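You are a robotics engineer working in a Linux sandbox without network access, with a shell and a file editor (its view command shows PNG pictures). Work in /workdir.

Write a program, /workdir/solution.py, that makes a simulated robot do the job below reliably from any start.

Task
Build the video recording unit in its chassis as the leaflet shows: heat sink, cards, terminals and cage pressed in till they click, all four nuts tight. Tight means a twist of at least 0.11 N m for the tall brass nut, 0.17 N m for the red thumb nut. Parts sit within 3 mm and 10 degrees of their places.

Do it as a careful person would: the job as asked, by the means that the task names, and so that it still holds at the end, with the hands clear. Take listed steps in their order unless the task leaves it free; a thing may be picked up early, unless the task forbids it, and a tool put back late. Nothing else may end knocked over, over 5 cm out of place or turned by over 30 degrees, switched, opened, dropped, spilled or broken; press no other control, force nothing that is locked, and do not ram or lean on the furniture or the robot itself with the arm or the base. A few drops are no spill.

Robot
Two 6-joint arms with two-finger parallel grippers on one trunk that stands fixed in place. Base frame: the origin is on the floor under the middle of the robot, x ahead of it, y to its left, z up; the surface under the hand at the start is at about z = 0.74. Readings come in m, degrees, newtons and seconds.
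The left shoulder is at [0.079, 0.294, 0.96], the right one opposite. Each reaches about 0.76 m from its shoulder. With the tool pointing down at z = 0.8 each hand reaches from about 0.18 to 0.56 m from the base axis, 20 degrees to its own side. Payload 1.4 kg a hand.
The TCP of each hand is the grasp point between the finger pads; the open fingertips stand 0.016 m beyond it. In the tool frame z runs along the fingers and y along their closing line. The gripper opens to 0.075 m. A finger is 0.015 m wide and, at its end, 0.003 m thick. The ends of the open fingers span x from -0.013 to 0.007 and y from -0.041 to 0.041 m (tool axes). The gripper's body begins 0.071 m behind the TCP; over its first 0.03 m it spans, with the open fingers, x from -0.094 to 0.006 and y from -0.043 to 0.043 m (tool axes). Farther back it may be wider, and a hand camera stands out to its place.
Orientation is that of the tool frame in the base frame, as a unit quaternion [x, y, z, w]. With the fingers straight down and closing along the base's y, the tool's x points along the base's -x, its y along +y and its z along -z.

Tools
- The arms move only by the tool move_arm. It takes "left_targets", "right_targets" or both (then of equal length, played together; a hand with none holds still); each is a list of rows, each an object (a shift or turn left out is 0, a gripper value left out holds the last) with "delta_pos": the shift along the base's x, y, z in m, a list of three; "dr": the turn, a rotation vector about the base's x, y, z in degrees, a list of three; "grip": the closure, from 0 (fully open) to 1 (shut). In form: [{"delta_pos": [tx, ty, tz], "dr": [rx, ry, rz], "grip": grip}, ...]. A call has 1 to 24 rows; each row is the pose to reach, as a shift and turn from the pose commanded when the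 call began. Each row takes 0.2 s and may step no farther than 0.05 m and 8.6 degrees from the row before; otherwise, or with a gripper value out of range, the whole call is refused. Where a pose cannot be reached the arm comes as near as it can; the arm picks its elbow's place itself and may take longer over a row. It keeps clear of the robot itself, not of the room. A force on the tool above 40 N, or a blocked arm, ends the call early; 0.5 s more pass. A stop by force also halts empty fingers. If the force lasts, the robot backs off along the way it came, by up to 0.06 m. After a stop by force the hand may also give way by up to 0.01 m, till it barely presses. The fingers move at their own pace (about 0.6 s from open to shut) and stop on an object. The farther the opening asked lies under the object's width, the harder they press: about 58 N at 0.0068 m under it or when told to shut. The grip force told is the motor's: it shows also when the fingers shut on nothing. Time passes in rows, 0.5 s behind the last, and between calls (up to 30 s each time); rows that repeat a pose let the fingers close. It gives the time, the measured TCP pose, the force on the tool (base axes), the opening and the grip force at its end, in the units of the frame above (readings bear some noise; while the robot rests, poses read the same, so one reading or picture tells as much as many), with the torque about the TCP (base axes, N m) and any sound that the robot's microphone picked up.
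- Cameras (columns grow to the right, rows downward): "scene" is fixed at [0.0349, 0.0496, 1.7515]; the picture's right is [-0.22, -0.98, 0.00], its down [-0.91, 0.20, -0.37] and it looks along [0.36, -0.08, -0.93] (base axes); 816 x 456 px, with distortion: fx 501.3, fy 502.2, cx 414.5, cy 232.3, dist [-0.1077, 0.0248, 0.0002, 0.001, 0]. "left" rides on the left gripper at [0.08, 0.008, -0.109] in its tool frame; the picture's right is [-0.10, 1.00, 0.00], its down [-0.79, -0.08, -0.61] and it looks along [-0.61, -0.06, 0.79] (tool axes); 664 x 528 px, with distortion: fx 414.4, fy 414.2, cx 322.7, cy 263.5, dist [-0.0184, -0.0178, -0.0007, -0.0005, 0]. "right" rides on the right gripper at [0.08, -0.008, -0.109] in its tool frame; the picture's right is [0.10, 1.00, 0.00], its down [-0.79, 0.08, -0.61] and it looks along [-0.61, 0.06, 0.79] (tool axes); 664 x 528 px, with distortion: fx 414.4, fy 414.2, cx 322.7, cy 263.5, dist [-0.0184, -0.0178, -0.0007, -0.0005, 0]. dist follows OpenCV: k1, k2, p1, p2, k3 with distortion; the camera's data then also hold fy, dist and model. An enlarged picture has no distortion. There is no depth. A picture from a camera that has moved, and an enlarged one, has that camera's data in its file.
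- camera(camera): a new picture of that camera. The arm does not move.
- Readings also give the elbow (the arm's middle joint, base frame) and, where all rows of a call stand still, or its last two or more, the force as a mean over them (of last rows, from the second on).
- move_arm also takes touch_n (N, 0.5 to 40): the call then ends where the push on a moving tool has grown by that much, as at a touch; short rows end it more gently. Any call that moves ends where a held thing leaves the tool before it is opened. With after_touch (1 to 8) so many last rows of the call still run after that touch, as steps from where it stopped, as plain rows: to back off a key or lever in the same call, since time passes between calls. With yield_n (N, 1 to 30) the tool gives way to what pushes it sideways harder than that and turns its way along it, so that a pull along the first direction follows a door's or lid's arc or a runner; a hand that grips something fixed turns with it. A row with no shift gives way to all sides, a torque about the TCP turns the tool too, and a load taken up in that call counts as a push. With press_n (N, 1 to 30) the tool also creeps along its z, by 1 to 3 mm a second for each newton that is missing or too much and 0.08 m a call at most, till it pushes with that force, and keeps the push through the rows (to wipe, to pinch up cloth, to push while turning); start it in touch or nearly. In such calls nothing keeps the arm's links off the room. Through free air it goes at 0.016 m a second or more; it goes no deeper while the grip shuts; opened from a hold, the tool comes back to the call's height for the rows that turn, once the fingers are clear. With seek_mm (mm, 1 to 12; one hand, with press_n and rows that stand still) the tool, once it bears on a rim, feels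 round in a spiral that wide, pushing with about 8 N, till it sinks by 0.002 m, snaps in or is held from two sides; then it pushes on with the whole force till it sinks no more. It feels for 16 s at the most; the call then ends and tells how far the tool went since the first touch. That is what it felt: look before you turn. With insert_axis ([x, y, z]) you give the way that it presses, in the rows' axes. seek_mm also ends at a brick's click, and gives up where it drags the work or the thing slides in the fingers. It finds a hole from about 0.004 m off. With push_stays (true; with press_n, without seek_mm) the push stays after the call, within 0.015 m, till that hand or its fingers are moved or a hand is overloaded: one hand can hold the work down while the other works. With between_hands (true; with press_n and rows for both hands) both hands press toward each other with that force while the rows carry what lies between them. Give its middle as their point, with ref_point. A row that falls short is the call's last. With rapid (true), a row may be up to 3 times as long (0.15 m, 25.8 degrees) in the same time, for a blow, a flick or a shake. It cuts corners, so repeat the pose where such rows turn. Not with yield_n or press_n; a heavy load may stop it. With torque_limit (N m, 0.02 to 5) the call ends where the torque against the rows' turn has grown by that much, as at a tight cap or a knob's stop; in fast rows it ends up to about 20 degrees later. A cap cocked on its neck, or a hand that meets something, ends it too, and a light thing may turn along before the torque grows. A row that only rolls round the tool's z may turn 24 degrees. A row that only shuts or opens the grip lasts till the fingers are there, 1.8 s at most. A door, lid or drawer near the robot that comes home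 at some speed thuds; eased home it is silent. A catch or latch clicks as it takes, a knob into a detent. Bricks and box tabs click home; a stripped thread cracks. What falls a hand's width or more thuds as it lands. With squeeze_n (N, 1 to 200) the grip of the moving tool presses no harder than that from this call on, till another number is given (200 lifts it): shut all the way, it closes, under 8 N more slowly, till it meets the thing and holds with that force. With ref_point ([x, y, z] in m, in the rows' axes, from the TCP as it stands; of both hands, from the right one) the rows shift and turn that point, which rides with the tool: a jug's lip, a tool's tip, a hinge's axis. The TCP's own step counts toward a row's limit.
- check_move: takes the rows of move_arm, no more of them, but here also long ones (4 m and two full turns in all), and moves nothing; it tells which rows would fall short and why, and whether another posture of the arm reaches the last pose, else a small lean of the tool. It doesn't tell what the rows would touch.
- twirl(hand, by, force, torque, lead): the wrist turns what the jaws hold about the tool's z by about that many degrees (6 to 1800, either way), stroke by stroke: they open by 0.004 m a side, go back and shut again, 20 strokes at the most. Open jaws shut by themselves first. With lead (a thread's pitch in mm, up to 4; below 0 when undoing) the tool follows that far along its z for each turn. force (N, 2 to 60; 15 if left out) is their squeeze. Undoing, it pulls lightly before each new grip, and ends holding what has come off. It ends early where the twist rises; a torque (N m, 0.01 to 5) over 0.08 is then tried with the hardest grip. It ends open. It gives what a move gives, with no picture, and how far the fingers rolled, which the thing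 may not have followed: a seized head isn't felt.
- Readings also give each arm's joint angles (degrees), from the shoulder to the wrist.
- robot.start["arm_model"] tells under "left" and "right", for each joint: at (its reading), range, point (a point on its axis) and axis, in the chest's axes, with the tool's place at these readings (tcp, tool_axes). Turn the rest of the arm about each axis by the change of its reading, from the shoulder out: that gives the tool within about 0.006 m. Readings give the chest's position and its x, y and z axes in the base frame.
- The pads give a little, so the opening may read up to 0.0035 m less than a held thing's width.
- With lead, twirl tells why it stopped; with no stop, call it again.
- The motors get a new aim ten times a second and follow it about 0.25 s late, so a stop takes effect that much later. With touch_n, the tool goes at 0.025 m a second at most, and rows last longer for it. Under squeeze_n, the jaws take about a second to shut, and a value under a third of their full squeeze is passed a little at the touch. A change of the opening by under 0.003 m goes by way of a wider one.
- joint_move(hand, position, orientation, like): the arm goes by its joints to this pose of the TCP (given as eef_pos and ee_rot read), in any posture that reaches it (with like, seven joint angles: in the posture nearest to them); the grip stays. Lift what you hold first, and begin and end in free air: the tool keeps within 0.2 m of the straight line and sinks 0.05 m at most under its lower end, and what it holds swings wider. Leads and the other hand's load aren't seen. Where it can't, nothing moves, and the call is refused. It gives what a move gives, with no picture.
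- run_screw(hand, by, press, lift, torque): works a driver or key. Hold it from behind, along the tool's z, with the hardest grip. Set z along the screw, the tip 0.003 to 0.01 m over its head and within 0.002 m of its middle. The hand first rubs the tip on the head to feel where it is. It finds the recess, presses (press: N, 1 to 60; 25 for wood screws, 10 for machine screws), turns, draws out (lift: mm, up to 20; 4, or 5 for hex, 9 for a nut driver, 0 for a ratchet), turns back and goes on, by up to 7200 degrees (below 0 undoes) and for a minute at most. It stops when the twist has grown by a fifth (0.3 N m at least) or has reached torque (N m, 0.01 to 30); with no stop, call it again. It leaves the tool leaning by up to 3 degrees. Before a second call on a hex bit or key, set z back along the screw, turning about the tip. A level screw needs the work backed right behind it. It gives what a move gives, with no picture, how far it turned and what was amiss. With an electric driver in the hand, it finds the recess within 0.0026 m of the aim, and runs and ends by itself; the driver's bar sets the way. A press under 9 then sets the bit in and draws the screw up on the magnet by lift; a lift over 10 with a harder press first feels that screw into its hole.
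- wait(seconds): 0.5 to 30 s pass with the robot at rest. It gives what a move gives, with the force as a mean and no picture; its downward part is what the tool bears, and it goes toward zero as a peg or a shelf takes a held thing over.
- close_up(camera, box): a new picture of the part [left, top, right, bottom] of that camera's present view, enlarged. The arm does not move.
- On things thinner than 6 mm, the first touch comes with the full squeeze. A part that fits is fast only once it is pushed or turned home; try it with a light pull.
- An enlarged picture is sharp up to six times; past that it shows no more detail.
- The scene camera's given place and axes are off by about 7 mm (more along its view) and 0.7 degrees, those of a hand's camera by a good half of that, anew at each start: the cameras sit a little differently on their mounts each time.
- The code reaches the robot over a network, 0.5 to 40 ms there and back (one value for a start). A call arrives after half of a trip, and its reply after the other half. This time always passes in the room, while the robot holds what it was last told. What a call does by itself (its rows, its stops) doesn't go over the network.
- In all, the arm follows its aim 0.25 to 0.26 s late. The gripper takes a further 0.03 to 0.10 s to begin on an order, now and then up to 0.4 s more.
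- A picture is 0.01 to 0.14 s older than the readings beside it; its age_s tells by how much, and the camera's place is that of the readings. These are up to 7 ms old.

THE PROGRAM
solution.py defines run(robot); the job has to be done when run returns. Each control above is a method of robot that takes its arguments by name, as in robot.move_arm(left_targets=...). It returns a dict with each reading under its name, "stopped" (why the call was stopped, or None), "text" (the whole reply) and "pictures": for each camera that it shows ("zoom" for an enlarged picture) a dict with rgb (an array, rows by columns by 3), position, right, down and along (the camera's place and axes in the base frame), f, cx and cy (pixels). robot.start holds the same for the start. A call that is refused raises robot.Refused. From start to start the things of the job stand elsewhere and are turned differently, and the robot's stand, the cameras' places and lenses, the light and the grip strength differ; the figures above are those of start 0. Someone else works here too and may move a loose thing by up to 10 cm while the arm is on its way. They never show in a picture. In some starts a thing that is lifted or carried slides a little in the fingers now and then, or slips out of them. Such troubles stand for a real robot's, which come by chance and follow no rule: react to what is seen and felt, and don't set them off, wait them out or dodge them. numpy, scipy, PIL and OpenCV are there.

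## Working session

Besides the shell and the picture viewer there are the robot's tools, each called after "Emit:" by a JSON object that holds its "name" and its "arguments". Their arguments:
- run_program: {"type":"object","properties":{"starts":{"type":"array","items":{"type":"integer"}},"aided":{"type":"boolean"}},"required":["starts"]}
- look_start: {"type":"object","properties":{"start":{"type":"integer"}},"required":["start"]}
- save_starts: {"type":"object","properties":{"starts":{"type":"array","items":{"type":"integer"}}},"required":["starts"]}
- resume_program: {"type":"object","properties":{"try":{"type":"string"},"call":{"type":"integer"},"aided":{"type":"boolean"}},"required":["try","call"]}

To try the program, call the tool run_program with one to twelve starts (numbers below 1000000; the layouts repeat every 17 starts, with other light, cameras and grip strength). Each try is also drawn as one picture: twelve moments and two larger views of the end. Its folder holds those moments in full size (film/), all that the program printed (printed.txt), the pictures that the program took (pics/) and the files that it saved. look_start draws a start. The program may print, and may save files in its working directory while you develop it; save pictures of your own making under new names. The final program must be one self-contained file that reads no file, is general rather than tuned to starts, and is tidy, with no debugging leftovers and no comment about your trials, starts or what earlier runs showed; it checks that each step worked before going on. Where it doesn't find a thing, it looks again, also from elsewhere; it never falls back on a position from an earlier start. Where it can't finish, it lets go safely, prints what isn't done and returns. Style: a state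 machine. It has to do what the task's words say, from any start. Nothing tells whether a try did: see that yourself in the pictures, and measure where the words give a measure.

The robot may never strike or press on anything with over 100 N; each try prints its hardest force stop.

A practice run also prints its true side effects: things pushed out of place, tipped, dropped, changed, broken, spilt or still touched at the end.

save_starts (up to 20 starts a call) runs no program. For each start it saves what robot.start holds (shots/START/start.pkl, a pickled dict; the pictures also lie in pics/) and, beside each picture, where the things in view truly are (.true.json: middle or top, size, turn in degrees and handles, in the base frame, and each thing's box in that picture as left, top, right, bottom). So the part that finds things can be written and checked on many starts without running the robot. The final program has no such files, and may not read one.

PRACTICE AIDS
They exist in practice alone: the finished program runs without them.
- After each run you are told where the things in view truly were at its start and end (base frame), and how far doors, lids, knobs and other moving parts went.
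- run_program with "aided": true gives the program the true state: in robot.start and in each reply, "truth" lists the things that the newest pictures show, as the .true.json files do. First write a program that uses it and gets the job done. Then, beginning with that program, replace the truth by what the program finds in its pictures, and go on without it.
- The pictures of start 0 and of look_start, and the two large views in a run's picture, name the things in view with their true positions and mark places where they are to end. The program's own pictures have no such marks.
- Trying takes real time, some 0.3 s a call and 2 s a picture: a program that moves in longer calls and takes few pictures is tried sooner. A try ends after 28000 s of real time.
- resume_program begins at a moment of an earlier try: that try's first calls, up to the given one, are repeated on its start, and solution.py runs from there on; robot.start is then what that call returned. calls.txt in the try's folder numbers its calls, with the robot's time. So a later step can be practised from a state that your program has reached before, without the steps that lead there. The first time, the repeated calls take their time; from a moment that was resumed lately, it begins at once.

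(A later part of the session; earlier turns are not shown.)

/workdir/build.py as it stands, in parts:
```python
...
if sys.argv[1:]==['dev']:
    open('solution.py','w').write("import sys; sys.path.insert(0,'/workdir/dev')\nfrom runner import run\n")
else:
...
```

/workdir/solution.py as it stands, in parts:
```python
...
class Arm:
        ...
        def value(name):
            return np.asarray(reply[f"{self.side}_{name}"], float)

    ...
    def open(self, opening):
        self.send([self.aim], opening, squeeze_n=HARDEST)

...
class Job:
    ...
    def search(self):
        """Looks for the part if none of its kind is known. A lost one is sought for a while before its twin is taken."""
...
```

View /workdir/tmp/b.png

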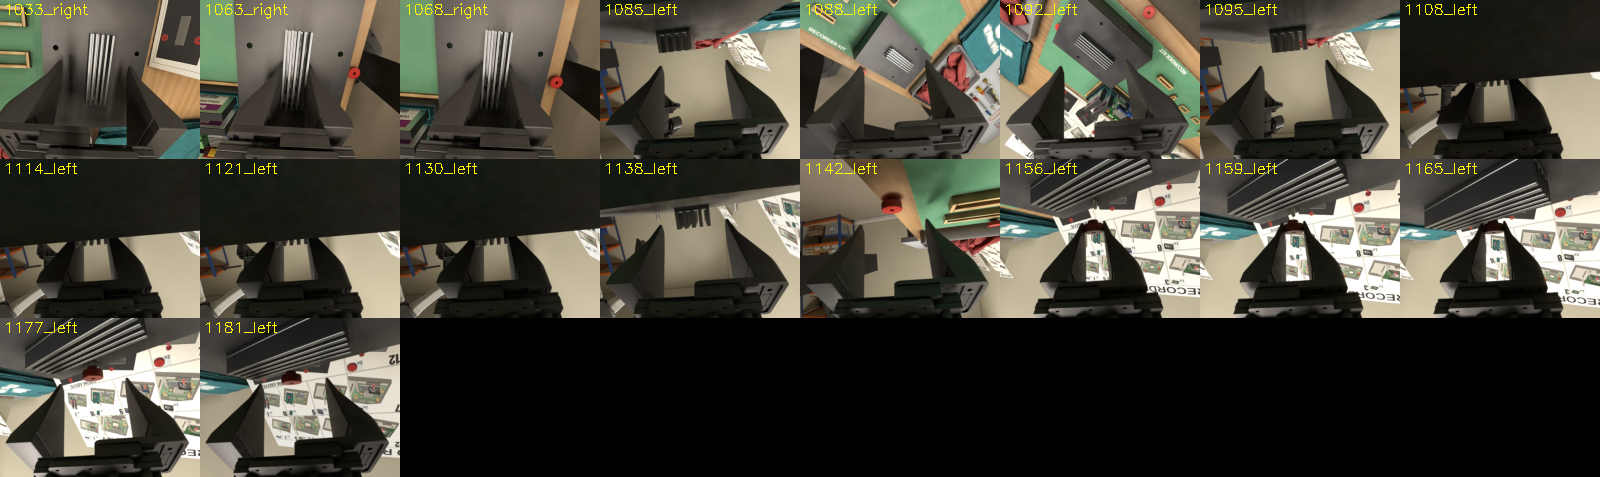

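View /workdir/tmp/a.png

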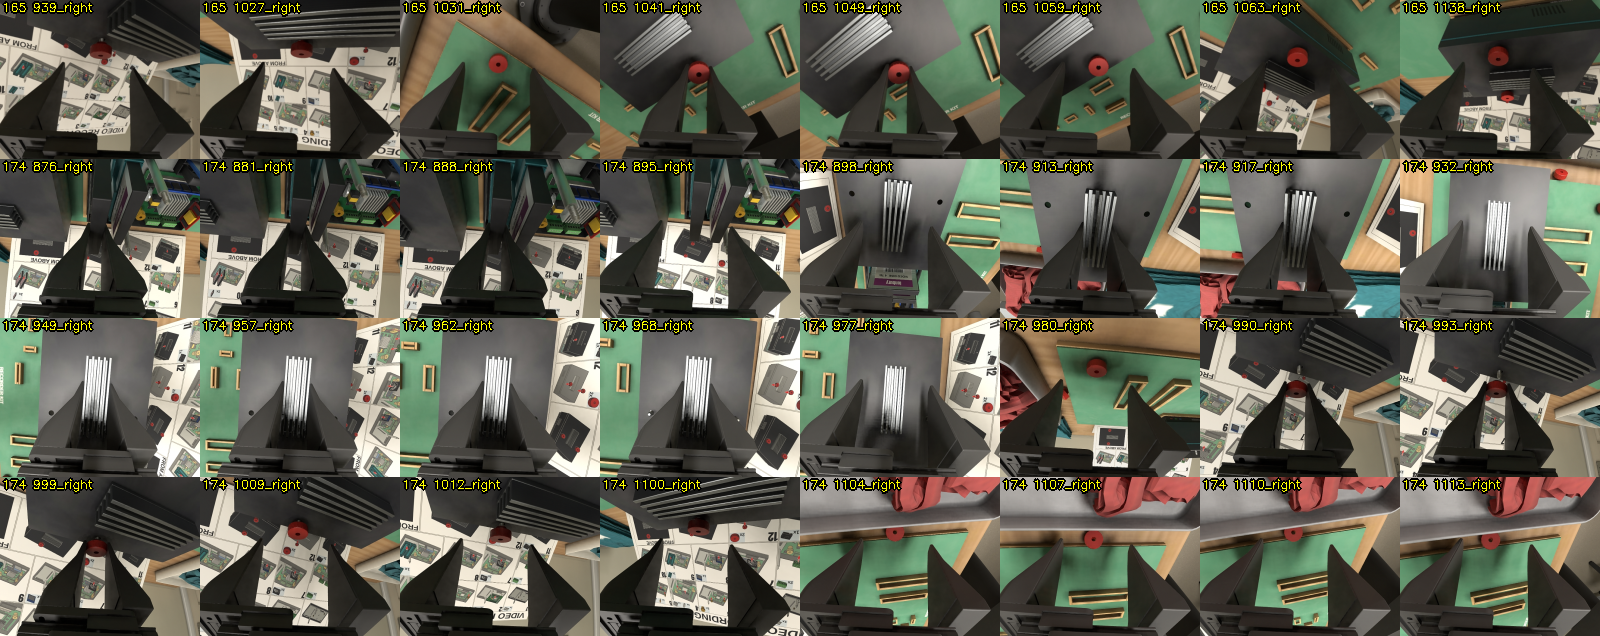

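```bash
cd /workdir; cmp solution.py runs/036_start175/solution.py && echo same; sed -n 1,32p solution.py; grep -n "open(\|pickle\|import \|print(\|debug\|snap(\|trace\|truth\|imwrite\|sleep" solution.py | grep -v "arm.open(\|self.open(" ; python - <<'E'
import tokenize,re,ast
src=open('solution.py').read()
for t in tokenize.generate_tokens(open('solution.py').readline):
    if t.type==tokenize.COMMENT or t.type==tokenize.STRING and t.string.startswith('"""'):
        if re.search(r'\b(trial|runs?|starts?|earlier|practice|layout|TODO|tested|showed|tuned|try|tries)\b',t.string): print(t.start[0],t.string[:170].replace('\n',' '))
tree=ast.parse(src)
for f in ast.walk(tree):
    if isinstance(f,ast.FunctionDef):
        st={n.id for n in ast.walk(f) if isinstance(n,ast.Name) and isinstance(n.ctx,ast.Store)}|{a.arg for a in f.args.args}
        ld={n.id for n in ast.walk(f) if isinstance(n,ast.Name) and isinstance(n.ctx,ast.Load)}
        u=st-ld-{'_','self'}
        if u: print('unused',f.name,f.lineno,u)
        b=f.body
        if len(b)>1 and isinstance(b[-1],ast.Return) and isinstance(b[-1].value,ast.Name) and isinstance(b[-2],ast.Assign) and isinstance(b[-2].targets[0],ast.Name) and b[-2].targets[0].id==b[-1].value.id: print('assign-return',f.name,f.lineno)
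print(max(map(len,src.splitlines())))
E
```

```text
same
"""Builds the video recording unit with two soft arms and their hand cameras.

Lengths are in millimetres and angles in degrees. The world frame has its origin on the mat under the middle of
the chassis. Every part is modelled as it sits in the finished unit, with its origin in the middle of its foot.
"""
import copy
import enum
import functools
import itertools

import cv2
import numpy as np
from scipy import sparse
from scipy.linalg import block_diag
from scipy.spatial import ConvexHull
from scipy.spatial.transform import Rotation

cv2.setNumThreads(1)


# ---------------------------------------------------------------------------------------------------- geometry

X, Y, Z = np.eye(3)
SIDES = {"left": 1, "right": -1}


def unit(v):
    return np.asarray(v, float) / max(np.linalg.norm(v), 1e-12)


def spin(vector):
    """Rotation matrix of a rotation vector in degrees."""
6:import copy
7:import enum
8:import functools
9:import itertools
11:import cv2
12:import numpy as np
13:from scipy import sparse
14:from scipy.linalg import block_diag
15:from scipy.spatial import ConvexHull
16:from scipy.spatial.transform import Rotation
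1215:    def open(self, opening):
1374:    turn = np.sqrt(np.trace(doubt[3:, 3:]) / 3)
1375:    shift = np.hypot(np.sqrt(np.trace(doubt[:3, :3]) / 3), 4 * turn)
2673:            print(f"Trouble in {self.state.value}: {trouble}")
3089:    print("Not done: " + ", ".join(seat.kind for seat in job.todo) if job.todo else "The unit is built.")
1401 """A tool pose from which the camera sees much of the kit, with a posture unlike the earlier ones."""
1761 """A part is gone from its place, so what earlier pictures covered counts no more."""
2114 """What it costs an arm to hold a part at any of some poses, and lift above them, with each grip.     The costs start as lower bounds."""
2249 """An arm takes a part at start, with the tool at pick, and holds it with the tool at grip (both in the part's     frame). It carries the part to end: its seat, a holder 
2558 """The indices of the longest unbroken run of true values round a circle."""
2620 # Where a part is aimed at in successive tries: along the camera's line of sight and across it.
2678 """Counts a trouble and marks the tool pose that it came with, so that later plans try other ways."""
assign-return push 2467
unused learn 1013 {'again'}
unused measure 2152 {'i', 'k'}
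unused use 2703 {'score'}
unused go_and_look 2721 {'worth'}
assign-return measure 2741
unused plan 2826 {'cost'}
142
```

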